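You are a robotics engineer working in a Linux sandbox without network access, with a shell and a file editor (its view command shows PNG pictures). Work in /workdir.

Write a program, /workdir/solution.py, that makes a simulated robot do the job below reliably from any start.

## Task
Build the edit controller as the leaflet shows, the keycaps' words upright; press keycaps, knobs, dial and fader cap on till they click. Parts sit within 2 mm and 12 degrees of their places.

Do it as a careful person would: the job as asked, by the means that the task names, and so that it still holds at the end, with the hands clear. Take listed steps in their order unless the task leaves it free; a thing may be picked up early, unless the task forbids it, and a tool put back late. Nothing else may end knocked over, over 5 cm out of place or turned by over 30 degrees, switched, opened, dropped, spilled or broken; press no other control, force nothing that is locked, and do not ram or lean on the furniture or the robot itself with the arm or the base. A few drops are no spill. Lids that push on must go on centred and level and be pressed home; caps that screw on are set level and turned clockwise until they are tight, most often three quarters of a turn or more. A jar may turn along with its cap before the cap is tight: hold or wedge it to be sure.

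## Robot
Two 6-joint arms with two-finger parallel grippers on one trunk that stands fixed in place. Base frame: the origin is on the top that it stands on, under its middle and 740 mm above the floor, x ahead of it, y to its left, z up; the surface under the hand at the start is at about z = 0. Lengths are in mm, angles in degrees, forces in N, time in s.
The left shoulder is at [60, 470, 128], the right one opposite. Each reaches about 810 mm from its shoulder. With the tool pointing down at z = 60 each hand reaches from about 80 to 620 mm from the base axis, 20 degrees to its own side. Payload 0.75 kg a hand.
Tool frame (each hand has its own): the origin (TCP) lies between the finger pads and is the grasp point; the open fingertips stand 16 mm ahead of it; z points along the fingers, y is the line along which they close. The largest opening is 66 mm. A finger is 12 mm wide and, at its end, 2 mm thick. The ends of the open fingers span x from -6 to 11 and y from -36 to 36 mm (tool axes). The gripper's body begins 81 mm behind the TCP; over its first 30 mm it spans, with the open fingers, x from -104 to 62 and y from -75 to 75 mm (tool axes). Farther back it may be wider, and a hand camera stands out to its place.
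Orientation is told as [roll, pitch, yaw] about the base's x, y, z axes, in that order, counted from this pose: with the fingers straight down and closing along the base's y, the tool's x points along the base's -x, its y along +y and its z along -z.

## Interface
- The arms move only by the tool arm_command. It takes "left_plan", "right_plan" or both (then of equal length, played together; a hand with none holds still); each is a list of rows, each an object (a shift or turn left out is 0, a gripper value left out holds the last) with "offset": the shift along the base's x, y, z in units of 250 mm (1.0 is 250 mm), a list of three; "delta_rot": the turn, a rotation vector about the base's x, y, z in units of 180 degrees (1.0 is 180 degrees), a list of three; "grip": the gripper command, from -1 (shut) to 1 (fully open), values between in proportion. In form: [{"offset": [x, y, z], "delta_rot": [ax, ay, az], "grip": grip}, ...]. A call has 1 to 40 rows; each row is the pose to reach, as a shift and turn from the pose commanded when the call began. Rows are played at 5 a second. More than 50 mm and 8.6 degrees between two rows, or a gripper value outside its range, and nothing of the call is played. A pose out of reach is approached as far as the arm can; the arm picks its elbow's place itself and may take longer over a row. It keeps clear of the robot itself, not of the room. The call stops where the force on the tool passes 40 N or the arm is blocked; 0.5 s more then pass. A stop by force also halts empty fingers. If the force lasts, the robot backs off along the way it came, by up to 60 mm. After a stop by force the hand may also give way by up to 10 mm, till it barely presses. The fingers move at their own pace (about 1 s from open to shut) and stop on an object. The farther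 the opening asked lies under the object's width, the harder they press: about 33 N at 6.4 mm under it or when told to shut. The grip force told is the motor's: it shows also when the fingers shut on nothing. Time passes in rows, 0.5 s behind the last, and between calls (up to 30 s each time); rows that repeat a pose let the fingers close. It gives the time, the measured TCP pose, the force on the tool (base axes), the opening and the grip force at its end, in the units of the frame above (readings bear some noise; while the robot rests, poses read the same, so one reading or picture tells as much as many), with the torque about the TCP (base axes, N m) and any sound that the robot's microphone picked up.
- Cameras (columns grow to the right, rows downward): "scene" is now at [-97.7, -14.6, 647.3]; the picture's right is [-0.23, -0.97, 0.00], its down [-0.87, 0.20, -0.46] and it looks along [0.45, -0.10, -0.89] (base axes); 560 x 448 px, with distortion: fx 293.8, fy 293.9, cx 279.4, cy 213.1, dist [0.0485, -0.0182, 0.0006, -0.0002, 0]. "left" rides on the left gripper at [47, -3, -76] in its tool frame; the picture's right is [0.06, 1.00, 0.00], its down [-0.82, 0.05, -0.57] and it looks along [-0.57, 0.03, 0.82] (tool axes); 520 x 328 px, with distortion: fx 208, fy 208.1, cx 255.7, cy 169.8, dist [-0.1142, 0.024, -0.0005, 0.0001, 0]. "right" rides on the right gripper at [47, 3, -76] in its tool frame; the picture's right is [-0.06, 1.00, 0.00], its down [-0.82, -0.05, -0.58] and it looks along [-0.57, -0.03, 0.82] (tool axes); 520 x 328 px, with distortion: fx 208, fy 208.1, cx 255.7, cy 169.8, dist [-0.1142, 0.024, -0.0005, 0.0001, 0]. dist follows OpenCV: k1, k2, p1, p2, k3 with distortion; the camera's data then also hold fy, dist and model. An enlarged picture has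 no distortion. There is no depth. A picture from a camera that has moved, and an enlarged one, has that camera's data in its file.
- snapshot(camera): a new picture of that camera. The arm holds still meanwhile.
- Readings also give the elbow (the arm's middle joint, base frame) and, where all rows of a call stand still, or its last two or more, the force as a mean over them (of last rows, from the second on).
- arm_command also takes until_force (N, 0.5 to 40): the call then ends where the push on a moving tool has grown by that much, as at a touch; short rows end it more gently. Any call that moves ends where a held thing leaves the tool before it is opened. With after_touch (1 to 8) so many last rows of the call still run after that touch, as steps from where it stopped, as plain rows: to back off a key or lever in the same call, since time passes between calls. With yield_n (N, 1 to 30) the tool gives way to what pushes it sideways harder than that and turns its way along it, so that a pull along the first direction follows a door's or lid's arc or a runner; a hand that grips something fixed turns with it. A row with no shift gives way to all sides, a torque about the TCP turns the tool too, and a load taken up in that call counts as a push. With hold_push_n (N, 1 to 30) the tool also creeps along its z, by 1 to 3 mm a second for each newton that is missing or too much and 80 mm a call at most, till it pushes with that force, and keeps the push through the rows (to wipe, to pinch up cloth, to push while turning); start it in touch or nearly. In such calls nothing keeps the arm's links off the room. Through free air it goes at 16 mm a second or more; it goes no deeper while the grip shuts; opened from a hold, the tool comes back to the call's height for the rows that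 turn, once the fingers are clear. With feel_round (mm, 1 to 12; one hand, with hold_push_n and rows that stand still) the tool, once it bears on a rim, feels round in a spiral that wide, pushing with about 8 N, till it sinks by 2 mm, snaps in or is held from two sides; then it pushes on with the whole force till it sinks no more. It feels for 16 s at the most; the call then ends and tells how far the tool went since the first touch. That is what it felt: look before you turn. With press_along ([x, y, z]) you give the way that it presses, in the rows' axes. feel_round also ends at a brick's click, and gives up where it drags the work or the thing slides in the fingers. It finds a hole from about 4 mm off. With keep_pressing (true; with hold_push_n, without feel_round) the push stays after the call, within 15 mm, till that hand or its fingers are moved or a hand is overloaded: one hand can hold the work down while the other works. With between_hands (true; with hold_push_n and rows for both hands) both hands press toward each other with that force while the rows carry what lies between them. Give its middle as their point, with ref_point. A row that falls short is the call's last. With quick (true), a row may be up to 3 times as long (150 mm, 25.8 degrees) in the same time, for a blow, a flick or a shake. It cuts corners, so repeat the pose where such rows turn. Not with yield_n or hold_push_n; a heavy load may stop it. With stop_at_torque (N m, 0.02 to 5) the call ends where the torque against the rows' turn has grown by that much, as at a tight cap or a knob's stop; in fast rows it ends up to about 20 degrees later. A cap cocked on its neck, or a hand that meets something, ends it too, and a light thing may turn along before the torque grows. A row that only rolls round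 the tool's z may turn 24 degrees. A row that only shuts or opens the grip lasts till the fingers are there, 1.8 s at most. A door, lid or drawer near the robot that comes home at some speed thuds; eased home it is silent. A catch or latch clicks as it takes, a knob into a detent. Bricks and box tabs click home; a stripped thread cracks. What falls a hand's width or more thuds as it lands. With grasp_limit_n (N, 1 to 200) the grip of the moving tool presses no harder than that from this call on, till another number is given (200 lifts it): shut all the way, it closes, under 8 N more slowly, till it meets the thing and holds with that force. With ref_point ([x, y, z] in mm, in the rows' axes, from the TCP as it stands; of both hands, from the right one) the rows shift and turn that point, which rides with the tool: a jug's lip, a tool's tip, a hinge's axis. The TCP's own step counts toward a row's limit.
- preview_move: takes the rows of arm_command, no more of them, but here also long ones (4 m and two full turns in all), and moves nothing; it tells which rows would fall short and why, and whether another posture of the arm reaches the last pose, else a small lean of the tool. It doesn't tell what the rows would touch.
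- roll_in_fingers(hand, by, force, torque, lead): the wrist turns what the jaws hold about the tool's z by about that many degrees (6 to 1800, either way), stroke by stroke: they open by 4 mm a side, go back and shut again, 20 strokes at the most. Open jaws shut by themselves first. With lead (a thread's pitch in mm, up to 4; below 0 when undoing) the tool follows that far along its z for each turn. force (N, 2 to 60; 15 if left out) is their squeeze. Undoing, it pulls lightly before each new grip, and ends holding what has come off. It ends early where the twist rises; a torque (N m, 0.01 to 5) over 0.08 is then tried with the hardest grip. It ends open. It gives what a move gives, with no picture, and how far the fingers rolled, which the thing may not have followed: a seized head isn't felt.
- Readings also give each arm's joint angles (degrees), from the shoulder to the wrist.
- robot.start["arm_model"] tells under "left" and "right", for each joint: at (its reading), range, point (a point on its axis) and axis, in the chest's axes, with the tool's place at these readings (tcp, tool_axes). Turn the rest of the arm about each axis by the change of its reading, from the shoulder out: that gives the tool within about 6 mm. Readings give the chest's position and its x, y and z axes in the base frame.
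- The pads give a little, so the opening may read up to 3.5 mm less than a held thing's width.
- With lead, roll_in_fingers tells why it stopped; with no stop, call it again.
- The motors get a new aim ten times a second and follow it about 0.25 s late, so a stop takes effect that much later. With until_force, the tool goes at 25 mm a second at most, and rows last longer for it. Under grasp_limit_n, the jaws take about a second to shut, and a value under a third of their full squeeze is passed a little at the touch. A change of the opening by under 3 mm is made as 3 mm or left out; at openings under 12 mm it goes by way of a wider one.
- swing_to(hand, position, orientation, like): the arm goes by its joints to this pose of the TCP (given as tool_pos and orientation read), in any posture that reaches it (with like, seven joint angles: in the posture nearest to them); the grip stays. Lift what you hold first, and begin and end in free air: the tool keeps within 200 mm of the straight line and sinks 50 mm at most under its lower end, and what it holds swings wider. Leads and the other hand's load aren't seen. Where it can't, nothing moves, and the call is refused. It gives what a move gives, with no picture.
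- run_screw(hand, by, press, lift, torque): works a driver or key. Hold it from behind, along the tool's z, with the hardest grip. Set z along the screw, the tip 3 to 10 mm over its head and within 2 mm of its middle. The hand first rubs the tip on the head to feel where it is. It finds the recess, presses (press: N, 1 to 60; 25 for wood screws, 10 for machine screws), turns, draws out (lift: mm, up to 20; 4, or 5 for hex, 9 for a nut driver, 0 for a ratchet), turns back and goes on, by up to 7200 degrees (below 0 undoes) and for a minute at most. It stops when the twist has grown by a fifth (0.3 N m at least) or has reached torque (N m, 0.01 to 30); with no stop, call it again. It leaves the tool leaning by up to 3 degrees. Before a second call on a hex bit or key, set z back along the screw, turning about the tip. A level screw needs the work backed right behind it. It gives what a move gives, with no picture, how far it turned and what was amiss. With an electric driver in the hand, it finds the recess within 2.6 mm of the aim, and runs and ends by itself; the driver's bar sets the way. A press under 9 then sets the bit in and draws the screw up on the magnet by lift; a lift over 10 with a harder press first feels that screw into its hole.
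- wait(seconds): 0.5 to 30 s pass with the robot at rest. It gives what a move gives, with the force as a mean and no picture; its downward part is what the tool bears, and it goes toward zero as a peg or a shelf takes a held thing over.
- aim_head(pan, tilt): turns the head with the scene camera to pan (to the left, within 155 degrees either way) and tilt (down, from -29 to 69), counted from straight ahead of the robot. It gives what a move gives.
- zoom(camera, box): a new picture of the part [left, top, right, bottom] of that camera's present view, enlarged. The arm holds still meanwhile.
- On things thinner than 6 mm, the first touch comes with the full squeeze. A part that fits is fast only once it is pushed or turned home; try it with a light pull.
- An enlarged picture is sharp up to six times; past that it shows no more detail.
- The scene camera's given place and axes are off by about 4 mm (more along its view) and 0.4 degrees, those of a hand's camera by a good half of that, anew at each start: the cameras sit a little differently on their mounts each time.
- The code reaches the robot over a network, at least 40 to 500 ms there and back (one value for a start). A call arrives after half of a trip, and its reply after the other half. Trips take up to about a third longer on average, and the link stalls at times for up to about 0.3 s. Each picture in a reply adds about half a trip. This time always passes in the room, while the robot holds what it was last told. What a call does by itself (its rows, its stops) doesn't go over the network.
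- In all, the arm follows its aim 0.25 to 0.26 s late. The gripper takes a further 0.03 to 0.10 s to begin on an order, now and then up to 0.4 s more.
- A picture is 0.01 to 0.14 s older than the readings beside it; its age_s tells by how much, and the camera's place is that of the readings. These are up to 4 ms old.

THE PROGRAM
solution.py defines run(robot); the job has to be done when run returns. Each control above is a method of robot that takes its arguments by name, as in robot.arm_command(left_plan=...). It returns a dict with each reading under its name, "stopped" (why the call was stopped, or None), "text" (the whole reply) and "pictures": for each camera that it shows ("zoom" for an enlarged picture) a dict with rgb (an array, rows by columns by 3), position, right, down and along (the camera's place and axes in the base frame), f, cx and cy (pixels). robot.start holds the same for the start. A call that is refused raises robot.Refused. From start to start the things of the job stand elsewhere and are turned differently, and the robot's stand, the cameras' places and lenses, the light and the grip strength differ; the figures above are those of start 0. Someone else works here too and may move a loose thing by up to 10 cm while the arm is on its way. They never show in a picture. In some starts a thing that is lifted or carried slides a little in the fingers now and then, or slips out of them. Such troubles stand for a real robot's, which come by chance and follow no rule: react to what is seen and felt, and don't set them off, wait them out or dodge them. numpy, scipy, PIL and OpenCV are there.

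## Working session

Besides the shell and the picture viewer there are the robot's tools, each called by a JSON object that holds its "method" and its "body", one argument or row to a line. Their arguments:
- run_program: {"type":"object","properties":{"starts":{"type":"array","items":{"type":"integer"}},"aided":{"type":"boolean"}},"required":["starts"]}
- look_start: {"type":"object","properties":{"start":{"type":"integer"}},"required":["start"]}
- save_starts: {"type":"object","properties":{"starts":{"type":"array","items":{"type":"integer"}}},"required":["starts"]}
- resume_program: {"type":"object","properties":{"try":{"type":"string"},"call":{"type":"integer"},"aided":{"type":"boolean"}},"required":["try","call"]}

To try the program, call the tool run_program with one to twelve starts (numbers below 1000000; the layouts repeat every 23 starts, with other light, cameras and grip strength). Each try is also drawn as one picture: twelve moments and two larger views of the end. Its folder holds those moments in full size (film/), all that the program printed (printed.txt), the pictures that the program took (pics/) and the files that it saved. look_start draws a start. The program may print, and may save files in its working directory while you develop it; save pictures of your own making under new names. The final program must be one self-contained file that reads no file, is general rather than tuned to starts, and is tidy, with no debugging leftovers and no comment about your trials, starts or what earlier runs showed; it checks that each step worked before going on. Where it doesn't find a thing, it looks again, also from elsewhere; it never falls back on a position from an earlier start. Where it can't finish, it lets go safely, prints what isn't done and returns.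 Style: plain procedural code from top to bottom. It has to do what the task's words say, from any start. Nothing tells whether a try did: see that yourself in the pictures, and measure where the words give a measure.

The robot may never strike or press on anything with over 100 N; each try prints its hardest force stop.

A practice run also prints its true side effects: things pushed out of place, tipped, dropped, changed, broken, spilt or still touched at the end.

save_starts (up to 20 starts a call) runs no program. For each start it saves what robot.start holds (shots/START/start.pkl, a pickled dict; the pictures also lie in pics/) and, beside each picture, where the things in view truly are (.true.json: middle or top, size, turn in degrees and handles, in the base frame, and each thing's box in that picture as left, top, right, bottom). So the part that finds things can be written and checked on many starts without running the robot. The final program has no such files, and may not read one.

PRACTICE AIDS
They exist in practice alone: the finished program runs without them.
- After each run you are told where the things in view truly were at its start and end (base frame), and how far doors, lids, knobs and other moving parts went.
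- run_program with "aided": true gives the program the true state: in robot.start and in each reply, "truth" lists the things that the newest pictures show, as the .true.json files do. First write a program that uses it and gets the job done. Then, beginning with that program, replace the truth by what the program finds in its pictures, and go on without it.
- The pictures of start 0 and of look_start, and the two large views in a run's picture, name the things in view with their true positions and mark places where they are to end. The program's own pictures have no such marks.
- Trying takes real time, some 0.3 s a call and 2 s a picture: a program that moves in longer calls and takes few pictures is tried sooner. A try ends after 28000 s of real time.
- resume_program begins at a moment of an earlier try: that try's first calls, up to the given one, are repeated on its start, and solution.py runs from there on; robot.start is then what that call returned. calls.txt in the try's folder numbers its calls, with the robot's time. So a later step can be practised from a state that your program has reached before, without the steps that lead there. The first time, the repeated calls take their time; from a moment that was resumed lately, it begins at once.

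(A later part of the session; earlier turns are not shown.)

```bash
cd /workdir && cat src/a_head.py src/b_z_parts.py src/d_arm.py
```

```text
"""Builds the edit controller: switches, keycaps, fader cap, knobs, shuttle ring and jog dial, in the leaflet's order.

Lengths are in mm and angles in degrees. A pose is a 4 x 4 matrix. A part's frame has its origin in the middle of its
underside and z up; the case's frame has its origin in the middle of its top, x to the right and y to the back.
"""
import itertools

import cv2
import numpy as np
from scipy.optimize import least_squares
from scipy.spatial import ConvexHull
from scipy.spatial.transform import Rotation

cv2.setNumThreads(1)
norm = np.linalg.norm
inv = np.linalg.inv
UP = np.array([0.0, 0.0, 1.0])


class Record:
    """Named values; unlike a dict, one record equals no other."""

    def __init__(self, **values):
        self.__dict__.update(values)


# ---------------------------------------------------------------- poses

def rx(angle):
    c, s = np.cos(np.radians(angle)), np.sin(np.radians(angle))
    return np.array([[1, 0, 0], [0, c, -s], [0, s, c]])


def ry(angle):
    c, s = np.cos(np.radians(angle)), np.sin(np.radians(angle))
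    return np.array([[c, 0, s], [0, 1, 0], [-s, 0, c]])


def rz(angle):
    c, s = np.cos(np.radians(angle)), np.sin(np.radians(angle))
    return np.array([[c, -s, 0], [s, c, 0], [0, 0, 1]])


def turn(vector):
    return cv2.Rodrigues(np.radians(np.asarray(vector, float)))[0]


def turn_vector(matrix):
    return Rotation.from_matrix(matrix[:3, :3]).as_rotvec(degrees=True)


def frame(rotation=None, position=(0, 0, 0)):
    pose = np.eye(4)
    if rotation is not None:
        pose[:3, :3] = rotation
    pose[:3, 3] = position
    return pose


def shift(x, y, z):
    return frame(None, (x, y, z))


def moved(pose, vector):
    return shift(*vector) @ pose


def apply(pose, points):
    return np.asarray(points, float) @ pose[:3, :3].T + pose[:3, 3]


def twist(change):
    """The pose for a small shift (first three numbers) and turn (last three)."""
    return frame(turn(change[3:]), change[:3])


def untwist(pose):
    return np.r_[pose[:3, 3], turn_vector(pose)]


def unit(vector):
    return np.asarray(vector, float) / max(norm(vector), 1e-9)


def angle_between(a, b):
    return np.degrees(np.arccos(np.clip(unit(a) @ unit(b), -1, 1)))


def turn_onto(a, b):
    """The smallest rotation that takes direction a to direction b."""
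    axis = np.cross(a, b)
    if norm(axis) < 1e-6:
        axis = np.cross(a, [0.3, 0.5, 0.8])
    return turn(unit(axis) * angle_between(a, b))


# Hue range and least vividness of the coloured materials.
HUES = dict(red=(-14, 10, 0.45), orange=(17, 33, 0.55), yellow=(44, 64, 0.5), green=(112, 145, 0.33), blue=(205, 230, 0.36),
            purple=(255, 295, 0.25), brown=(8, 26, 0.38), gold=(32, 58, 0.48))

BOARD_HEIGHT, BOARD_SIZE = 15.0, (200, 720)
BOARD = [mark("any", oblong(*BOARD_SIZE, 0)), piece("any", oblong(*BOARD_SIZE, -0.2) + oblong(*BOARD_SIZE, -BOARD_HEIGHT))]
CASE_HEIGHT = 27.5
SOCKETS = [(x, y) for y in (26, -26) for x in (-100, -64, -28)]
RING_WALL = 8.8
LEVER, SHAFTS, HUB = (18, 8), [(64, 44), (108, 44)], (85.1, -22)

CASE = ([piece("any", rounded_block("any", 260, 136, 24.2, 3.9)["points"] - (0, 0, 24.2)), mark("dark", oblong(3.15, 84, 0, LEVER[0])),
         round_piece("dark", (38.4, 0), (38.4, 3.7), (34.8, 5.5), x=HUB[0], y=HUB[1]), round_piece(None, (6, 5.5), (6, 15.6), x=HUB[0], y=HUB[1]),
         piece(None, oblong(12, 6, 0, *LEVER) + oblong(12, 6, 2, *LEVER)), piece(None, oblong(8, 3, 0, *LEVER) + oblong(8, 3, 10.5, *LEVER))]
        + [mark("dark", oblong(16.25, 16.25, 0, x, y)) for x, y in SOCKETS]
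        + [mark("dark", oblong(7.5, 0.8, 0, LEVER[0] + x, y)) for x in (-5.25, 5.25) for y in range(-36, 37, 12)]
        + [round_piece("any", (5.2, 0), (5.2, 1.4), x=x, y=y) for x in (-122, 122) for y in (-60, 60)]
        + [round_piece("any", (6, 2), (6, 10.6), (3.5, 11.9), x=x, y=y) for x, y in SHAFTS]
        + [round_piece(None, (12, 0), (12, 2), x=x, y=y) for x, y in SHAFTS])

SWITCH = [square_piece("dark", (13.7, 0), (16, 1.8), (16, 8)), square_piece("light", (18, 8), (18, 15.5)), square_piece("light", (18, 15.5), (15.3, 17)),
          square_piece("brown", (9, 17), (9, 18.6)), square_piece("brown", (6, 18.6), (6, 24)), square_piece("brown", (6, 24), (3.5, 26))]
FADER = [rounded_block("purple", 24, 14, 16, 2.5), mark("light", oblong(20.3, 1.5, 16))]
KNOB = [round_piece("gold", (20.5, 0), (20.5, 16.2), (18.9, 17)), mark("any", circle(18.9, 17))]
RING = [round_piece("dark", (57.6, 0), (57.6, 10.6), (55.4, 11.6)), mark("any", circle(40, 11.6)), mark("any", circle(40, 0), -1)]
DIAL = [round_piece("any", (36, 0), (36, 19), (34.3, 20)), mark("any", circle(34.3, 20)), mark("dark", circle(24, 20)),
        mark("light", circle(21.8, 20))]

CASE_SOLID = np.array([prism(260, 136, -24, 0), prism(38.4, 0, 0, 5.5, *HUB), prism(6, 0, 0, 15.6, *HUB), prism(8, 3, 0, 10.5, *LEVER)]
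                      + [prism(6, 0, 0, 12, *place) for place in SHAFTS])


def new_kind(name, shape, colour, count, sides, grip, word=None):
    """sides is the number of turns about z that look alike (0 for all); grip is the height at which the fingers pinch it."""
    points = np.vstack([one["points"] for one in shape])
    size = points.max(0) - points.min(0)
    solid = [prism(18, 18, 0, 17), prism(7, 7, 17, 26)] if shape is SWITCH else [prism(size[0], size[1] if sides else 0, 0, size[2])]
    corners = points[::max(len(points) // 16, 1)]
    skin = np.unique(np.vstack([points] + [(corners[:, None] * share + corners * (1 - share)).reshape(-1, 3) for share in (0.3, 0.5)]), axis=0)
    return Record(name=name, shape=shape, colour=colour, count=count, sides=sides, grip=grip * UP, word=word, points=points, skin=skin, size=size,
                  middle=size * UP / 2, solid=np.array(solid))


KEYS = [new_kind(word + " keycap", [rounded_block(colour, 24, 24, 14, 2.6)], colour, 1, 4, 7, word)
        for word, colour in (("IN", "green"), ("MARK", "yellow"), ("OUT", "red"), ("BACK", "blue"), ("STOP", "light"), ("PLAY", "orange"))]
SWITCHES = new_kind("switch", SWITCH, "brown", 6, 4, 13)
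FADER_CAP = new_kind("fader cap", FADER, "purple", 1, 2, 8)
KNOBS = new_kind("knob", KNOB, "gold", 2, 0, 8.5)
SHUTTLE_RING = new_kind("shuttle ring", RING, "dark", 1, 0, 9)
JOG_DIAL = new_kind("jog dial", DIAL, "light", 1, 0, 13)
KINDS = [SWITCHES] + KEYS + [FADER_CAP, KNOBS, SHUTTLE_RING, JOG_DIAL]


def new_step(kind, place, height, entry):
    """A part with its seat on the case; entry is the height at which it first meets what it goes on."""
    return Record(kind=kind, seat=shift(*place, height), depth=entry - height, clicks=kind not in (SWITCHES, SHUTTLE_RING))


STEPS = ([new_step(SWITCHES, place, -8, 0) for place in SOCKETS] + [new_step(key, place, 11.7, 18) for key, place in zip(KEYS, SOCKETS)]
         + [new_step(FADER_CAP, LEVER, 1.5, 10.5)] + [new_step(KNOBS, place, 2, 12) for place in SHAFTS]
         + [new_step(SHUTTLE_RING, HUB, 0, 5.5), new_step(JOG_DIAL, HUB, 5.7, 15.6)])


# ---------------------------------------------------------------- the arms
# Joints: waist, shoulder, elbow, forearm roll, wrist pitch, tool roll.

SHOULDERS = dict(left=np.array([60.0, 470.0, 128.1]), right=np.array([60.0, -470.0, 128.1]))
LOWEST, HIGHEST = np.array([-120, -95, 25, -150, 18, -168]), np.array([120, 66, 165, 150, 122, 168])
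PARKED = np.array([0.0, -25, 110, 0, 95, 0])
DOWN = np.diag([-1.0, 1, -1])
SAG = np.array([0, 1.0, 0.5, 0, 0, 0])
PLAY = np.array([0.22, 0.6, 0.3, 0.2, 0.2, 0.35])
STIFFNESS = np.array([3, 4, 3, 1, 1.5, 1])
PINCH = np.array([4.0, 0, 14])
# What is unknown about an arm: its joints' zeros, its camera's mount, and its base in the scene camera's frame.
ARM_DOUBT = np.array([0.8, 0.8, 0.8, 2.5, 2, 2.5, 1.4, 1.4, 1.4, 0.3, 0.3, 0.3, 6, 6, 4, 0.25, 0.25, 0.4])


def chain(hand, joints):
    """The tool's pose, and a point on each joint's axis with that axis."""
    waist = rz(joints[0])
    upper = waist @ ry(joints[1])
    elbow = SHOULDERS[hand] + upper @ (59.55, 0, 300)
    lower = upper @ ry(joints[2] - 90)
    wrist = elbow + 300 * lower[:, 0]
    bent = lower @ rx(joints[3]) @ ry(joints[4])
    axes = bent @ rx(joints[5]) @ ry(90)
    return (frame(axes, wrist + 199.7 * axes[:, 2]), np.array([SHOULDERS[hand]] * 2 + [elbow] + [wrist] * 3),
            np.array([UP, waist[:, 1], waist[:, 1], lower[:, 0], bent[:, 1], bent[:, 0]]))


def solve(hand, pose):
    """The joint angles for a tool pose; beyond the arm's reach they are those of the stretched arm."""
    wrist = pose[:3, 3] - 199.7 * pose[:3, 2] - SHOULDERS[hand]
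    span, upper, kink = norm(wrist), np.hypot(59.55, 300), np.arctan2(59.55, 300)
    waist = np.arctan2(wrist[1], wrist[0])
    shoulder = np.arctan2(norm(wrist[:2]), wrist[2]) - kink - np.arccos(np.clip((upper ** 2 + span ** 2 - 9e4) / (2 * upper * span), -1, 1))
    elbow = np.pi + kink - np.arccos(np.clip((upper ** 2 + 9e4 - span ** 2) / (600 * upper), -1, 1))
    rest = (rz(np.degrees(waist)) @ ry(np.degrees(shoulder + elbow) - 90)).T @ pose[:3, :3] @ ry(-90)
    return np.degrees([waist, shoulder, elbow, np.arctan2(rest[1, 0], -rest[2, 0]), np.arccos(np.clip(rest[0, 0], -1, 1)),
                       np.arctan2(rest[0, 1], rest[0, 2])])


def new_arm(robot, hand):
    side = 1 if hand == "left" else -1
    axes = Rotation.from_matrix(np.array([[0.06 * side, 1, 0], [-0.82, 0.05 * side, -0.572], [-0.572, 0.033 * side, 0.82]]).T).as_matrix()
    arm = Record(robot=robot, hand=hand, mount=frame(axes @ rx(-0.27), (47.2, -3 * side, -76.3)), errors=np.zeros(18), white=np.ones(3),
                 held=None, hold=None, width=0.0, adrift=True, parked=False, clicks=0)
    take_readings(arm, robot.start)
    arm.aim = arm.joints - SAG
    return arm


def take_readings(arm, reply):
    roll, pitch, yaw = reply[arm.hand + "_orientation"]
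    arm.joints = solve(arm.hand, frame(rz(yaw) @ ry(pitch) @ rx(roll) @ DOWN, reply[arm.hand + "_tool_pos"]))
    arm.gap = reply[arm.hand + "_finger_gap"]
    arm.force = np.array(reply[arm.hand + "_contact_force"])
    arm.clicks += any(word in str(reply.get("heard")) for word in ("snap", "click"))
    arm.reply = reply  #D


def tool_pose(arm, joints=None, errors=None):
    errors = arm.errors if errors is None else errors
    return twist(errors[12:]) @ chain(arm.hand, (arm.joints if joints is None else joints) + errors[:6])[0]


def camera_pose(arm, joints=None, errors=None):
    errors = arm.errors if errors is None else errors
    return tool_pose(arm, joints, errors) @ arm.mount @ twist(errors[6:12])


def joints_for(arm, pose):
    return solve(arm.hand, inv(twist(arm.errors[12:])) @ pose) - arm.errors[:6]


def in_reach(joints):
    return bool(((joints > LOWEST) & (joints < HIGHEST)).all())


def leg(arm, start, end, stride):
    """Joint aims from start to end that take the tool along a straight line."""
    ends = [chain(arm.hand, joints)[0][:3, 3] for joints in (start, end)]
    count = int(norm(ends[1] - ends[0]) / stride) + 1
    while True:
        shares = np.arange(count + 1) / count
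        poses = [frame(chain(arm.hand, start + (end - start) * share)[0][:3, :3], ends[0] + (ends[1] - ends[0]) * share) for share in shares]
        largest = max(norm(turn_vector(inv(a) @ b)) for a, b in zip(poses, poses[1:]))
        if largest < 8.3:
            return [solve(arm.hand, pose) for pose in poses[1:-1]] + [end]
        count = max(count + 1, int(count * largest / 8.3))


def command(arm, aims, gap=None, stride=45.0):
    """Plays joint aims as rows of at most this stride. Tells whether they ran to their end."""
    aims = [aim for start, end in zip([arm.aim] + aims, aims) for aim in leg(arm, start, end, stride)]
    arm.parked = False
    for first in range(0, len(aims), 20):
        start, rows = chain(arm.hand, arm.aim)[0], []
        for aim in aims[first:first + 20]:
            pose = chain(arm.hand, aim)[0]
            rows.append(dict(offset=((pose[:3, 3] - start[:3, 3]) / 250).tolist(), delta_rot=(turn_vector(pose @ inv(start)) / 180).tolist()))
            if gap is not None:
                rows[-1]["grip"] = float(np.clip(gap / 33 - 1, -1, 1))
        reply = arm.robot.arm_command(**{arm.hand + "_plan": rows})
        take_readings(arm, reply)
        if reply["stopped"]:
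            note("STOP", arm.hand, reply["stopped"], tool_pose(arm)[:3, 3])  #D
            arm.aim, arm.adrift = arm.joints, True
            return False
        arm.aim = aim
    return True


def go(arm, poses, stride=40.0, gap=None):
    """Moves the tool through these poses. Tells whether it got to the last."""
    aims, before = [], arm.joints
    for pose in poses:
        joints = joints_for(arm, pose)
        aims.append(joints - SAG + PLAY * np.clip((joints - before) / 0.4, -1, 1))
        before = joints
    there = command(arm, aims, gap, stride) and np.abs(arm.joints - joints).max() < 3
    if not there: note("SHORT", arm.hand, arm.joints - joints, joints, heard(arm))  #D
    arm.adrift = arm.adrift or not there
    return there


def overhead(arm, pose):
    """An upright tool pose that is clear of everything on the table, above this one or as near to that as the arm reaches."""
    inward = unit((SHOULDERS[arm.hand] - pose[:3, 3]) * (1, 1, 0))
    for nearer in range(0, 200, 10):
        via = frame(turn_onto(pose[:3, 2], -UP) @ pose[:3, :3], pose[:3, 3] + max(125 - pose[2, 3], 0) * UP + nearer * inward)
        joints = joints_for(arm, via)
        if joints[2] > LOWEST[2] + 5:
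            break
    return tool_pose(arm, np.clip(joints, LOWEST, HIGHEST))


def rise(arm):
    """Lifts the hand clear. After a stop the arm's own aim is not known, so it is given anew."""
    here = tool_pose(arm)
    if here[2, 3] < 110 or arm.adrift:
        go(arm, [moved(here, (0, 0, 15)), overhead(arm, here)] if here[2, 3] < 110 else [here])
    if arm.adrift:
        pose = chain(arm.hand, arm.aim)[0]
        orientation = Rotation.from_matrix(pose[:3, :3] @ DOWN).as_euler("xyz", degrees=True)
        take_readings(arm, arm.robot.swing_to(hand=arm.hand, position=pose[:3, 3].tolist(), orientation=orientation.tolist()))
        arm.adrift = False


def park(arm):
    if not arm.parked:
        rise(arm)
        arm.parked = go(arm, [tool_pose(arm, PARKED)], 45)


def travel(cell, arm, pose, gap=None):
    """Takes the tool to a pose near the table, from above, with the other arm out of the way."""
    for other in cell.arms:
        if other is not arm:
            park(other)
    if arm.adrift:
        rise(arm)
    here = tool_pose(arm)
    if norm((pose - here)[:2, 3]) < 15 and norm(turn_vector(inv(here) @ pose)) < 15:
        return go(arm, [pose], 15, gap)
    return go(arm, [overhead(arm, here), overhead(arm, pose), pose], 40, gap)


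def close_in(arm, pose):
    """Takes the tool the last bit to a pose, making up for the friction in its joints. Returns what it still lacks."""
    stopped = not go(arm, [moved(pose, -9 * pose[:3, 2]), moved(pose, 1.5 * UP)], 7)
    for attempt in range(4):
        miss = apply(pose, PINCH) - apply(tool_pose(arm), PINCH)
        if stopped or attempt == 3 or norm(miss / (2, 2, 1.3)) < 1:
            return miss
        stopped = not command(arm, [arm.aim + np.clip(joints_for(arm, pose) - arm.joints, -0.7, 0.7)], None, 10)


def pushing(arm, joints, force):
    """The joint aim with which the arm stands at these angles and pushes with a force."""
    tool, places, axes = chain(arm.hand, joints + arm.errors[:6])
    return joints - SAG + np.cross(axes, apply(tool, PINCH) - places) @ force / 1000 / STIFFNESS


def bear(arm, up, force):
    """Pushes down with this force from where the tool is."""
    return command(arm, [(arm.aim + 3 * pushing(arm, arm.joints, -force * up)) / 4] + [pushing(arm, arm.joints, -force * up)] * 2, None, 15)


def lower(arm, pose, up, sink):
    """Lowers the tool to a pose and, with a light push, this far beyond. The joints come in from the same side each time, so a miss repeats."""
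    course = [(22, 0, 1), (22, 0, 0.5), (20, 0, 0.2)] + [(height, 0, 0) for height in (17, 14, 11, 8, 6, 4, 2, 0)]
    course += [(-sink * share, sink * push, 0) for share, push in ((0.35, 0), (0.7, 0.1), (1, 0.3), (1, 0.55), (1, 0.8))]
    return command(arm, [pushing(arm, joints_for(arm, moved(pose, height * up)), -force * up) + (0.2 - back) * np.array([1, 0, 0, 1, 0, 1.5])
                         for height, force, back in course], None, 15)


def fingers(gap):
    """The fingers as a shape that hides things, in the tool's frame."""
    wedge = [(-1, 0, 16), (9.2, 0, 16), (-1, 1.5, 16), (9.2, 1.5, 16), (-22, 4, -42), (22, 4, -42), (-22, 24, -42), (22, 24, -42)]
    root = [(x, y, z) for x, z in ((-22, -42), (22, -41), (28, -46), (32, -70), (-32, -70)) for y in (4, 45)]
    return [piece(None, (np.array(points) + (0, gap / 2, 0)) * (1, side, 1)) for points in (wedge, root) for side in (1, -1)]


def look(arm, point=None, times=1.5):
    """An enlarged view from the hand's camera, around a point in the room or else of the middle."""
    given = arm.robot.start["pictures"][arm.hand]
    size = np.array(given["rgb"].shape[1::-1])
    camera = camera_pose(arm)
    middle = size / 2
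    if point is not None:
        middle = project(dict(camera=camera, f=given["f"], centre=np.array([given["cx"], given["cy"]])), point)
    half = size / times / 2
    middle = np.clip(middle, half, size - half)
    picture = arm.robot.zoom(camera=arm.hand, box=np.r_[middle - half, middle + half].round().astype(int).tolist())["pictures"]["zoom"]
    view = as_view(picture, camera, arm.white)
    view["blockers"] = [(fingers(arm.gap), tool_pose(arm))]
    view["call"], view["white"] = CALLS[0], arm.white  #D
    creep = picture["position"] - (chain(arm.hand, arm.joints)[0] @ arm.mount)[:3, 3]  #D
    if norm(creep) > 0.9: note("CREEP", creep)  #D
    return view
```

```bash
cd /workdir && cat src/i_plan.py src/k_run.py
```

```text
# ---------------------------------------------------------------- planning how to take a part

STANDOFF = 38.0
POLE = np.array([-10.0, 0])
# The outline of a finger at several depths: z, least and greatest x, and thickness.
FINGER = ((16, -1, 9, 2), (11, -2.5, 10, 4), (5, -5, 11, 6.4), (-2, -7, 12.5, 9.2), (-10, -10, 15, 12.4), (-22, -15, 17.5, 17), (-42, -22, 22, 25),
          (-48, -23, 28, 45), (-70, -32, 32, 45))
FINGER_POINTS = np.array([(x, y, z) for z, low, high, thick in FINGER for x in (low, (low + high) / 2, high) for y in (min(1.9 - 0.12 * z, 4), thick)])
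BODY_POINTS = np.array([(x, y, z) for x, z, half in ((-104, -95, 22), (-104, -125, 22), (-64, -110, 22), (-32, -81, 75), (32, -81, 75), (62, -78, 16))
                        for y in (-half, 0, half)])


def surroundings(cell, but=None):
    """What the hand has to keep clear of: firm things, loose parts, and the leaflet that leans back behind the board."""
    loose = [part.kind.solid @ inv(part.pose) for part in cell.parts if part is not but]
    wall = cell.board @ frame(ry(23), (BOARD_SIZE[0] / 2 + 10, 0, -BOARD_HEIGHT))
    return Record(firm=firm_solids(cell), loose=np.vstack(loose + [np.zeros((0, 10, 4))]), wall=inv(wall)[0])


def crowding(room, tool, gap):
    """The cost of having the hand at this pose, by how near it comes to things."""
    finger = FINGER_POINTS + (0, gap / 2, 0)
    points = apply(tool, np.vstack([finger, finger * (1, -1, 1), BODY_POINTS]))
    margins = np.r_[np.tile((16 - finger[:, 2]) / 25, 2), np.full(len(BODY_POINTS), 5)]
    firm, loose = [(clearance(points, solids) - margins).min() for solids in (room.firm, room.loose)]
    return (np.interp(firm, (-4, 0, 1.5, 4), (100, 20, 2, 0)) + np.interp(loose, (-6, -1, 1.5, 6), (40, 8, 2, 0))
            + max((points @ room.wall[:3] + room.wall[3]).max() + 10, 0) / 4)


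def strain(arm, tool):
    """The cost of a tool pose, and of the one from which it is approached, by how near the joints come to their ends and the arm to the pole."""
    cost = 0.0
    for pose in (tool, tool @ shift(0, 0, -STANDOFF)):
        share = np.abs(2 * joints_for(arm, pose) - LOWEST - HIGHEST) / (HIGHEST - LOWEST)
        shoulder, wrist = SHOULDERS[arm.hand][:2] - POLE, apply(pose, (0, 0, -199.7))[:2] - POLE
        nearest = shoulder + (wrist - shoulder) * np.clip(shoulder @ (shoulder - wrist) / norm(wrist - shoulder) ** 2, 0, 1)
        if share.max() >= 1 or norm(nearest) < 75 or (wrist[0] < 0 and wrist[1] * shoulder[1] < 0):
            return np.inf
        cost += (ramp(share, 0.6, 1) ** 2).sum() + 0.1 * share[5]
    return cost


def tilt_cost(tilt):
    return abs(tilt) / 40 + 1.5 * ((tilt + 4) / 48) ** 4


def grasps(kind, pose, tilts):
    """The tool poses that pinch a part, each with the width between the fingers and the tool's tilt. The rubber ring is taken by its wall."""
    if kind.sides:
        lines = [(pose[:3, k], kind.size[k]) for k in range(2 if kind is SWITCHES else 3)]
    elif kind is SHUTTLE_RING:
        lines = [(pose[:3, :3] @ rz(spin)[:, 0], RING_WALL) for spin in range(0, 360, 30)]
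    elif abs(pose[2, 2]) > 0.99:
        lines = [(pose[:3, :3] @ rz(spin)[:, 0], kind.size[0]) for spin in range(0, 180, 15 if len(tilts) == 1 else 30)]
    else:
        lines = [(unit(np.cross(pose[:3, 2], UP)), kind.size[0]), (pose[:3, 2], kind.size[2])]
    for (line, width), side in itertools.product(lines, (1, -1)):
        if abs(line[2]) < 0.45:
            down = unit(line * line[2] - UP)
            point = apply(pose, kind.grip) + line * (kind.size[0] - width) / 2 * (kind is SHUTTLE_RING)
            for tilt in tilts:
                axes = np.c_[np.cross(side * line, down), side * line, down] @ ry(tilt)
                yield frame(axes, point - axes @ PINCH), width, tilt


def takes(cell, part, room, tilts, limit):
    """The ways in which an arm can take a part."""
    found = []
    for tool, width, tilt in grasps(part.kind, part.pose, tilts):
        for arm in cell.arms:
            failed = sum(other is arm and norm(untwist(inv(pose) @ tool) / (15, 15, 15, 20, 20, 20)) < 1 for other, pose in cell.failures)
            cost = strain(arm, tool) + tilt_cost(tilt) + 7 * failed
            if cost < limit:
                price, gap = min((crowding(room, tool, min(width + more, 66)) + price, min(width + more, 66)) for more, price in ((16, 0), (9, 1.5)))
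                if cost + price < limit:
                    found.append(Record(arm=arm, part=part, tool=tool, width=width, gap=gap, hold=inv(tool) @ part.pose, cost=cost + price, release=None))
    return found


def best_seat(cell, room, arm, step, hold, width):
    """Of the turns that look alike on the seat, the one that suits the arm best: its cost and the part's pose in the case's frame."""
    options = []
    for spin in range(0, 360, 360 if step.kind.word else 360 // (step.kind.sides or 12)):
        target = step.seat @ frame(rz(spin))
        tool = cell.case @ target @ inv(hold)
        cost = strain(arm, tool)
        options.append((cost + crowding(room, tool, min(width + 8, 66)) if cost < np.inf else cost, target))
    return min(options, key=lambda option: option[0])


def rests(kind, hold):
    """The ways to set a held part down: the cost, the tool's tilt, the side that will lie below, and the turns still needed then."""
    if kind.sides:
        sides = [side * np.eye(3)[k] for k in (0, 1) for side in (1, -1)]
    else:
        sides = [side * unit(np.cross(UP, hold[1, :3] if abs(hold[1, 2]) < 0.7 else hold[0, :3])) for side in (1, -1)]
    for below, needed in [(-UP, 0)] + [(side, 1) for side in sides if kind is not SHUTTLE_RING] + [(UP, 2)] * (kind is not SWITCHES):
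        down = hold[:3, :3] @ below
        if abs(down[1]) < 0.25:
            level = -np.degrees(np.arctan2(down[0], down[2]))
            across = np.abs(np.cross(below, hold[1, :3]))
            slack = 0.45 * np.degrees(np.arctan2(across ** 2 @ kind.size - 5.2, below ** 2 @ kind.size))
            for share in (0, 0.5, 1):
                tilt = level - np.sign(level) * min(share * slack, abs(level))
                if -55 <= tilt <= 46:
                    yield tilt_cost(tilt) + 2 * share, tilt, below, needed


def free_spots(cell, room, arm, part, step):
    """Open places on the board or on the table before it, at which this arm can leave a part for one that reaches the seat."""
    spots = np.array([(x, y, 0.0) for x in range(70, 391, 15) for y in range(-380, 341, 15)])
    local = apply(inv(cell.board), spots)
    beyond = (np.abs(local[:, :2]) - np.divide(BOARD_SIZE, 2)).max(1)
    spots[:, 2] = BOARD_HEIGHT * (beyond < 0)
    others = np.vstack([room.firm[:2], room.firm[4:], room.loose])
    free = np.minimum(clearance(spots + 8 * UP, others), np.abs(beyond) + 12 * (beyond < 0)) - part.kind.size.max() / 2
    seat = apply(cell.case, step.seat[:3, 3])
    reach = {hand: norm((spots - shoulder)[:, :2], axis=1) for hand, shoulder in SHOULDERS.items()}
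    onward = np.min([ramp(reach[hand], 480, 600) + ramp(norm((seat - shoulder)[:2]), 540, 570) for hand, shoulder in SHOULDERS.items()], axis=0)
    cost = (8 * ramp(free, 55, 12) ** 2 + 8 * onward + 8 * ramp(reach[arm.hand], 480, 600) + norm(spots - part.pose[:3, 3], axis=1) / 300
            + 3 * ramp(norm(spots[:, :2], axis=1), 150, 70) + 100 * ((free < 14) | (local[:, 0] > BOARD_SIZE[0] / 2) | (reach[arm.hand] < 220)))
    chosen = []
    while len(chosen) < 6 and cost.min() < 100:
        chosen.append(spots[cost.argmin()])
        cost[norm(spots - chosen[-1], axis=1) < 40] = 100
    return chosen


def placings(room, move, spot, tilt, below):
    """The ways to leave a part on a spot, cheapest first: the cost, its pose when let go, and its pose at rest."""
    kind, found = move.part.kind, []
    for yaw in range(0, 360, 20):
        axes = rz(yaw) @ DOWN @ ry(tilt) @ move.hold[:3, :3]
        release, rest = [frame(a, spot - (a @ kind.grip) * (1, 1, 0) - (kind.points @ a[2]).min() * UP) for a in (axes, turn_onto(axes @ below, -UP) @ axes)]
        cost = strain(move.arm, release @ inv(move.hold))
        if cost < np.inf:
            found.append((cost + crowding(room, release @ inv(move.hold), min(move.width + 12, 66)), release, rest))
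    return sorted(found, key=lambda one: one[0])


def best_move(cell, room, part, step, stops, limit):
    """The best way to take a part so that it gets to its seat after being set down so many times, or None."""
    upright = part.pose[2, 2] > 0.99
    if stops == 0:
        moves = takes(cell, part, room, (0,), limit) if upright else []
        for move in moves:
            move.cost += best_seat(cell, room, move.arm, step, move.hold, move.width)[0]
        return min([move for move in moves if move.cost < limit], key=lambda move: move.cost, default=None)
    moves = takes(cell, part, room, (0, -20, 20, -35, 35) if upright else range(-55, 46, 5), limit)
    choices = sorted(((move.cost + cost + 3 * needed, move, tilt, below) for move in moves for cost, tilt, below, needed in rests(part.kind, move.hold)
                      if needed < stops), key=lambda choice: choice[0])
    spots = {arm.hand: free_spots(cell, room, arm, part, step) for arm in cell.arms} if choices else {}
    tries = 40 if stops == 1 else 6
    for cost, move, tilt, below in choices[:16]:
        options = sorted(((price + rank / 2, release, rest) for rank, spot in enumerate(spots[move.arm.hand])
                          for price, release, rest in placings(room, move, spot, tilt, below)[:4] if price < limit / 2), key=lambda option: option[0])
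        for price, release, rest in options[:min(tries, 8 if stops == 1 else 3)]:
            tries -= 1
            if best_move(cell, room, Record(kind=part.kind, pose=rest), step, stops - 1, limit):
                move.release, move.rest, move.cost = release, rest, cost + price
                return move
    return None


def plan(cell, parts, step, fewest):
    """The next move toward a step: with as few stops as can be, but the fewest at least, and as far from other things as can be."""
    for limit, stops in itertools.product((10, 22, 60), range(fewest, 4)):
        moves = [move for move in (best_move(cell, surroundings(cell, part), part, step, stops, limit) for part in parts) if move]
        if moves:
            return min(moves, key=lambda move: move.cost)
    return None


# ---------------------------------------------------------------- the job

def get_ready(cell):
    """Finds the case, calibrates both arms on it and finds the parts. Tells whether that worked."""
    for tilt in (62, 58, 66, 62):
        cell.robot.aim_head(pan=-3, tilt=tilt)
        cell.board = cell.case = None
        if head_view(cell) is None:
            continue
        case = cell.case
        if all(calibrate(cell, arm) for arm in cell.arms):
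            view = head_view(cell)
            if view is not None and norm(untwist(inv(case) @ cell.case)) < 2.5:
                take_stock(cell, view)
                return True
    return False


def next_move(cell, parts, step):
    """The next move for one of these parts, or else one that clears a neighbour out of the way."""
    neighbours = [other for other in cell.parts if other not in parts and any(norm(middle(other) - middle(part)) < 55 for part in parts)]
    for group in [parts] + [[other] for other in neighbours]:
        own = next(other for other in STEPS if other.kind is group[0].kind and other not in cell.done)
        move = plan(cell, group, own, 0 if own is step and group is parts else 1)
        if move:
            return move
    return None


def work_on(cell, step):
    """Does the next thing that a step needs. Tells whether the parts are still where they are thought to be."""
    on_case = [part for part in cell.parts if (np.abs(apply(inv(cell.case), middle(part)) - 20 * UP) < (130, 68, 20)).all()]
    parts = on_case[:1] or [part for part in cell.parts if part.kind is step.kind]
    if not parts:
        cell.empty = cell.empty if search(cell, step.kind) else []
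        return not missing(cell, step.kind) or any(part.kind is step.kind for part in cell.parts)
    known = [part for part in parts if part.known]
    move = next_move(cell, known, step) if known else None
    if move is None:
        part = min(parts, key=lambda part: (part.known, len(part.looks)))
        if inspect(cell, part):
            return True
        note("EMPTY", part.kind.name, middle(part))  #D
        cell.empty.append(middle(part))
        cell.parts.remove(part)
        return False
    arm = move.arm
    note("MOVE", move.part.kind.name, arm.hand, move.cost, move.tool[:3, 3], np.degrees(np.arcsin(move.tool[2, 0])), move.gap, None if move.release is None else move.rest[:3, 3])  #D
    taken = pick(cell, move)
    if taken is None:
        return True
    if not taken:
        note("MISSED")  #D
        cell.failures.append((arm, move.tool))
        move.part.seen_close = False
        return False
    if set_down(cell, arm, move.release, move.rest) if move.release is not None else mount(cell, arm, step):
        return True
    note("TROUBLE", holding(arm))  #D
    if holding(arm):
        survey(cell)
        if holding(arm) and move.release is None and step is next_step(cell) and mount(cell, arm, step):
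            return True
    if not holding(arm):
        return False
    put_aside(cell, arm, step)
    return True


def next_step(cell):
    return next((step for step in STEPS if step not in cell.done), None)


def run(robot):
    robot = watched(robot)  #D
    cell = Record(robot=robot, arms=[new_arm(robot, hand) for hand in SHOULDERS], board=None, case=None, parts=[], done=[], empty=[], failures=[])
    tried = []
    if get_ready(cell):
        while next_step(cell) and tried.count(next_step(cell)) < 16:
            tried.append(next_step(cell))
            if not work_on(cell, tried[-1]):
                survey(cell)
    for arm in cell.arms:
        park(arm)
    left = [step.kind.name for step in STEPS if step not in cell.done]
    print("Not mounted: " + ", ".join(left) if left else "All parts are mounted.")
    note("END", len(cell.done), [s.kind.name for s in cell.done if getattr(s, "silent", 0)])  #D
    wide_picture(robot)  #D
```

```bash
cd /workdir && cat src/j_act.py
```

```text
# ---------------------------------------------------------------- looking at a part from the hand

def recognise(cell, arm, part, times):
    """Looks for a part where it is expected, or near there, and notes its pose and whether that is sure. Tells whether it was seen."""
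    kind, centre = part.kind, middle(part)
    view = look(arm, centre, times * min(45 / kind.size[0], 1))
    scale = view["f"] / norm(centre - view["camera"][:3, 3])
    tilt = 0.5 if abs(part.pose[2, 2]) > 0.999 else 3
    spread = about_middle(part.pose, kind, np.diag(np.square([5, 5, 1.5, tilt, tilt, 6])))
    pose, score, _ = max((fit(view, kind.shape, part.pose, spread, view["blockers"] + [(CASE[:1], cell.case)], search,
                              np.array([1.5, 1, 0.6, 0.4, 0.35]) * scale, 1.2 * scale) for search in (3, 9)), key=lambda r: r[1])
    note("see", kind.name, score, untwist(inv(part.pose) @ pose), view=view, guess=part.pose, pose=pose, case=cell.case, tool=tool_pose(arm), gap=arm.gap)  #D
    if score < (0.7 if part.known else 0.8):
        near = [lead for lead in leads(view, kind, scale) if norm(lead[0] - project(view, centre)) < 22 * scale][:2]
        other, rival = max([locate(cell, view, kind, *lead, (0, 1, 2)) for lead in near], key=lambda r: r[1], default=(None, 0))
        note("locate", len(near), rival, None if other is None else untwist(inv(part.pose) @ other))  #D
        if rival > score:
            pose, score = other, rival
    if score < 0.55:
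        part.known = False
        return False
    read, certain, _ = read_faces(view, kind, pose)
    note("faces", certain, _, norm(turn_vector(inv(pose) @ read))) if kind.word else 0  #D
    part.known = certain or (part.known and norm(turn_vector(inv(part.pose) @ pose)) < 20)
    part.pose, part.seen_close = read if certain or not part.known else pose, True
    return True


def inspect(cell, part):
    """Looks at a part from the side, so as to see how it lies; each further look is from elsewhere. Tells whether it may still be there."""
    centre, room, options = middle(part), surroundings(cell), []
    between = np.vstack([room.firm, surroundings(cell, part).loose])
    for arm, yaw, tilt in itertools.product(cell.arms, range(0, 360, 30), (-15, 5)):
        axes = rz(yaw) @ DOWN @ ry(tilt)
        tool = frame(axes, centre - axes @ (-35, 0, 78))
        sight = unit(apply(tool, arm.mount[:3, 3]) - centre)
        cost = strain(arm, tool) + crowding(room, tool, 66) + 8 * ramp(clearance(centre + np.outer(np.arange(12, 80, 6), sight), between).min(), 8, 0)
        cost += 10 * ramp(abs(sight @ part.pose[:3, 2]), 0.75, 0.3) + sum(6 * ramp(angle_between(sight, other), 70, 20) for other in part.looks)
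        options.append((cost, arm, tool, sight))
    cost, arm, tool, sight = min(options, key=lambda option: option[0])
    note("inspect", part.kind.name, arm.hand, cost)  #D
    part.looks.append(sight)
    seen = cost < 100 and travel(cell, arm, tool, 66) and recognise(cell, arm, part, 2.5)
    part.known = part.known or (seen and len(part.looks) >= 3)
    return seen or len(part.looks) < 2


def search(cell, kind):
    """Looks for a part with the hands' cameras, first behind the case, where the head cannot see."""
    behind = cell.case[:3, 3] + (80, 0, 0)
    for spot in sorted((np.array([x, y, 10.0]) for x in (130, 340) for y in range(-400, 401, 160)), key=lambda spot: norm(spot - behind)):
        arm = cell.arms[int(spot[1] < 0)]
        pose = viewpoint(arm, spot, 0, (-15, 0), 210)
        if missing(cell, kind) and pose is not None and travel(cell, arm, pose, 66):
            note("search", kind.name, spot)  #D
            find_parts(cell, look(arm, spot, 1.6), [kind])
    for part in cell.parts:
        part.seen_close = part.seen_close or part.kind is kind
    return any(part.kind is kind for part in cell.parts)


# ---------------------------------------------------------------- taking and setting down

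def holding(arm):
    """Tells whether the part is still between the fingers, and forgets it if not."""
    if arm.gap < 2.5:
        if arm.held: note("DROPPED", arm.held.kind.name, tool_pose(arm)[:3, 3])  #D
        arm.held = None
    return arm.held is not None


def let_go(arm):
    """Opens the fingers a little and draws them back along their length."""
    command(arm, [arm.aim] * 3, min(max(arm.gap, arm.width) + 8, 66))
    arm.held = None
    here = tool_pose(arm)
    go(arm, [here @ shift(0, 0, -14), moved(here @ shift(0, 0, -STANDOFF), (0, 0, 3))], 12)


def pick(cell, move):
    """Takes a part and lifts it. Returns True if it is held, None if it lies otherwise than was thought, and False if the grasp failed."""
    arm, part = move.arm, move.part
    if not travel(cell, arm, move.tool @ shift(0, 0, -STANDOFF), move.gap) or not recognise(cell, arm, part, 2.5):
        return False
    tool = part.pose @ inv(move.hold)
    if not part.known or norm(apply(tool, PINCH) - apply(move.tool, PINCH)) > 7 or norm(turn_vector(inv(move.tool) @ tool)) > 12:
        return None
    miss = close_in(arm, tool)
    note("closed in", tool[:3, :3].T @ miss, arm.force)  #D
    arm.width = move.width
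    if norm(miss) < 5:
        command(arm, [arm.aim] * 2, 0)
    note("shut", arm.gap, move.width)  #D
    if abs(arm.gap + 1 - move.width) > 3:
        let_go(arm)
        return False
    cell.parts.remove(part)
    arm.held, arm.hold = part, moved(move.hold, tool[:3, :3].T @ miss * (1, 0, 1))
    go(arm, [moved(tool_pose(arm), (0, 0, 25))], 10)
    return holding(arm)


def set_down(cell, arm, release, rest):
    """Leaves the held part at a free spot and looks at how it has come to lie."""
    part, tool = arm.held, release @ inv(arm.hold)
    if not travel(cell, arm, moved(tool, 25 * UP)) or not holding(arm):
        return False
    if lower(arm, tool, UP, 2.5) and tool_pose(arm)[2, 3] > tool[2, 3] + 2 and arm.force[2] < 5:
        bear(arm, UP, 6)
    note("set down", tool_pose(arm)[:3, 3] - tool[:3, 3], arm.force)  #D
    bear(arm, UP, 1)
    part.pose, part.looks, part.known = moved(rest, (tool_pose(arm) - tool)[:3, 3] * (1, 1, 0)), [], True
    let_go(arm)
    cell.parts.append(part)
    recognise(cell, arm, part, 2.2)
    return True


def put_aside(cell, arm, step):
    """Leaves the held part at the nearest free spot, upright if it can."""
    room, move = surroundings(cell), Record(arm=arm, part=arm.held, hold=arm.hold, width=arm.width)
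    spots = free_spots(cell, room, arm, arm.held, step)
    options = [(cost + 3 * needed + price + rank / 2, release, rest) for cost, tilt, below, needed in rests(arm.held.kind, arm.hold)
               for rank, spot in enumerate(spots) for price, release, rest in placings(room, move, spot, tilt, below)[:1]]
    note("PUT ASIDE", arm.held.kind.name, len(options))  #D
    for _, release, rest in sorted(options, key=lambda option: option[0])[:3]:
        if holding(arm):
            set_down(cell, arm, release, rest)
    if holding(arm):
        axes = overhead(arm, tool_pose(arm))[:3, :3]
        travel(cell, arm, frame(axes, (spots + [SHOULDERS[arm.hand] * (2, 0.4, 0)])[0] + 30 * UP - axes @ PINCH))
        let_go(arm)


# ---------------------------------------------------------------- putting a part on the case

def measure_hold(arm):
    """Looks at how the part sits in the fingers. Tells whether it was seen."""
    kind, tool = arm.held.kind, tool_pose(arm)
    view = look(arm, apply(tool @ arm.hold, kind.middle), min(3.5, 115 / kind.size[0]))
    view["camera"], blockers = inv(tool) @ view["camera"], [(fingers(arm.gap), np.eye(4))]
    sight = apply(arm.hold, kind.middle) - view["camera"][:3, 3]
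    scale, results = view["f"] / norm(sight), []
    for reach, depths, tilts in ((4, (-3, 0, 3), (-5, 0, 5)), (9, (-7, 0, 7), (-30, -20, -10, 0, 10, 20, 30))):
        for deeper, tilt in itertools.product(depths, tilts):
            guess = moved(shift(*PINCH) @ frame(ry(tilt)) @ shift(*-PINCH) @ arm.hold, deeper * unit(sight))
            spread = about_middle(guess, kind, np.diag(np.square([2, 1, 2, 2 if kind is SHUTTLE_RING else 0.6, 3, 0.6])))
            pose, score, _ = fit(view, kind.shape, guess, spread, blockers, reach, np.array([0.7, 0.45, 0.3, 0.2, 0.2]) * scale, 0.9 * scale)
            change = untwist(shift(*-PINCH) @ pose @ inv(arm.hold) @ shift(*PINCH))
            results.append((score - min(0.01 * norm(change / (1, 1, 1, 2, 2, 2)), 0.06), pose))
        score, pose = max(results, key=lambda r: r[0])
        if score > 0.62:
            break
    note("hold", kind.name, score, untwist(shift(*-PINCH) @ pose @ inv(arm.hold) @ shift(*PINCH)), view=view, guess=arm.hold, pose=pose, gap=arm.gap)  #D
    if score > 0.45:
        read, certain, match = read_faces(view, kind, pose)
        if kind.word: note("faces", certain, match, norm(turn_vector(inv(pose) @ read)))  #D
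        arm.hold = read if certain and match > 0.6 and kind.word else pose
    return score > 0.45


def measure_case(cell, arm, kind, pose):
    """The case's pose as this hand's camera sees it past a part, or None. Where it juts out over the board's edge it may have tipped."""
    view = look(arm, None, 1.25)
    shape = CASE + [one for step in cell.done for one in placed(step.kind.shape, step.seat)]
    edge = cell.board @ shift(-BOARD_SIZE[0] / 2, 0, 0)
    juts = int(apply(inv(edge) @ cell.case, oblong(260, 136, 0))[:, 0].min() < -20)
    best = None, 0.0
    for reach, tips in ((5, (0,)), (5, (-3, -6, -9, 3, 6, 9) * juts), (22, (0,))):
        for tip in tips:
            guess = edge @ frame(ry(tip)) @ inv(edge) @ cell.case
            found = fit(view, shape, guess, [4, 4, 2, 1 + juts, 1 + juts, 1.5], view["blockers"] + [(kind.shape, pose)], reach, (4, 2.5, 1.5, 1, 0.8, 0.8), 3.5)
            best = max(best, found[:2], key=lambda r: r[1])
        if best[1] > 0.8:
            break
    note("case", best[1], None if best[0] is None else untwist(inv(cell.case) @ best[0]), view=view, guess=cell.case, pose=best[0], hiding=pose, kind=kind.name, tool=tool_pose(arm), gap=arm.gap, done=len(cell.done))  #D
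    return best[0] if best[1] > 0.62 else None


def set_on(cell, arm, step, target):
    """Sets the held part on what it goes on. The aim is corrected by each miss, and later spirals out. Tells whether it went on."""
    kind, offset, tries = step.kind, np.zeros(2), 0
    for _ in range(14):
        above = target @ shift(0, 0, step.depth + 16)
        if not (travel(cell, arm, cell.case @ above @ inv(arm.hold)) and holding(arm) and measure_hold(arm)):
            return False
        case = measure_case(cell, arm, kind, tool_pose(arm) @ arm.hold)
        if case is None:
            return False
        cell.case, tool = case, case @ target @ inv(arm.hold)
        if strain(arm, tool) + crowding(surroundings(cell), tool, min(arm.width + 8, 66)) > 70:
            note("UNFIT", strain(arm, tool), crowding(surroundings(cell), tool, min(arm.width + 8, 66)))  #D
            return False
        if norm(untwist(inv(case @ above) @ tool_pose(arm) @ arm.hold) / (10, 10, 16, 6, 6, 6)) > 1:
            continue
        up, entry = case[:3, 2], case @ target @ shift(*offset, step.depth)
        if not lower(arm, entry @ inv(arm.hold), up, min(step.depth, 5.5)):
            return False
        if (inv(entry) @ tool_pose(arm) @ arm.hold)[2, 3] > -4 and arm.force @ up < 5:
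            bear(arm, up, 7)
        seen = measure_case(cell, arm, kind, tool_pose(arm) @ arm.hold)
        miss = (inv((case if seen is None else seen) @ target) @ tool_pose(arm) @ arm.hold)[:3, 3]
        note("set on", kind.name, tries, miss, untwist(inv(case @ target) @ tool_pose(arm) @ arm.hold), arm.force)  #D
        if miss[2] < step.depth - 3 and norm(miss[:2]) < 3:
            return holding(arm)
        tries += 1
        offset -= (miss[:2] - spiral(tries - 1)) * (1 if tries == 1 else 0.6) + spiral(tries - 1) - spiral(tries)
        offset *= min(1, 6 / norm(offset))
    return False


def spiral(tries):
    return rz(137 * tries)[:2, 0] * (0.6 + 0.11 * tries) * (tries > 2)


def seated(cell, arm, step, target):
    """Looks whether a part sits on its seat, and notes where the case is now."""
    kind = step.kind
    case = measure_case(cell, arm, kind, cell.case @ target)
    if case is None:
        return False
    cell.case, seat = case, case @ target
    view = look(arm, apply(seat, kind.middle), min(2.5, 115 / kind.size[0]))
    pose, score, _ = max((fit(view, kind.shape, seat @ shift(0, 0, higher), [0.5, 0.5, 3, 1.5, 1.5, 3], view["blockers"], 0, (5, 3, 2, 1.5, 1.3))
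                          for higher in (0, -3, 3, 7)), key=lambda r: r[1])
    miss = untwist(inv(seat) @ pose)
    note("after", kind.name, score, miss, view=view, guess=seat, pose=pose)  #D
    return score > 0.5 and norm(miss[:2]) < 2.5 and -2.5 < miss[2] < 2 + 2 * step.clicks and norm(miss[3:5]) < 7


def press(cell, arm, step, hardest):
    """Presses on a part's top with the shut fingertips, harder and harder, until it clicks."""
    up, here, clicks = cell.case[:3, 2], tool_pose(arm), arm.clicks
    axes = turn_onto(here[:3, 2], -up) @ here[:3, :3]
    top = apply(cell.case @ step.seat, (step.kind.size[2] + 1) * UP)
    command(arm, [arm.aim], 0)
    going, force = lower(arm, frame(axes, top - axes @ (PINCH + 2 * UP)), up, 3), 6
    while going and arm.clicks == clicks and force < 1.4 * hardest and arm.force @ up < hardest:
        force += 4 if arm.force @ up < 30 else 2
        going = bear(arm, up, force)
        note("press", force, cell.case[:3, :3].T @ (apply(tool_pose(arm), PINCH + 2 * UP) - top), arm.force, heard(arm))  #D
    bear(arm, up, 2)
    go(arm, [moved(tool_pose(arm), 12 * up), moved(frame(axes, top - axes @ PINCH), 30 * up)], 5)


def mount(cell, arm, step):
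    """Puts the held part on its seat and presses it home. Tells whether it is there."""
    cost, target = best_seat(cell, surroundings(cell), arm, step, arm.hold, arm.width)
    clicks = arm.clicks
    if cost > 70 or not set_on(cell, arm, step, target):
        return False
    if bear(arm, cell.case[:3, 2], 8):
        bear(arm, cell.case[:3, 2], 1)
    let_go(arm)
    there = seated(cell, arm, step, target)
    if step.clicks and arm.clicks == clicks:
        if there:
            press(cell, arm, step, 35)
        if there and arm.clicks == clicks:
            press(cell, arm, step, 38)
            note("NO CLICK" if arm.clicks == clicks else "LATE CLICK", step.kind.name)  #D
        step.silent = arm.clicks == clicks
    if there or (step.clicks and arm.clicks > clicks):
        cell.done.append(step)
    return step in cell.done
```

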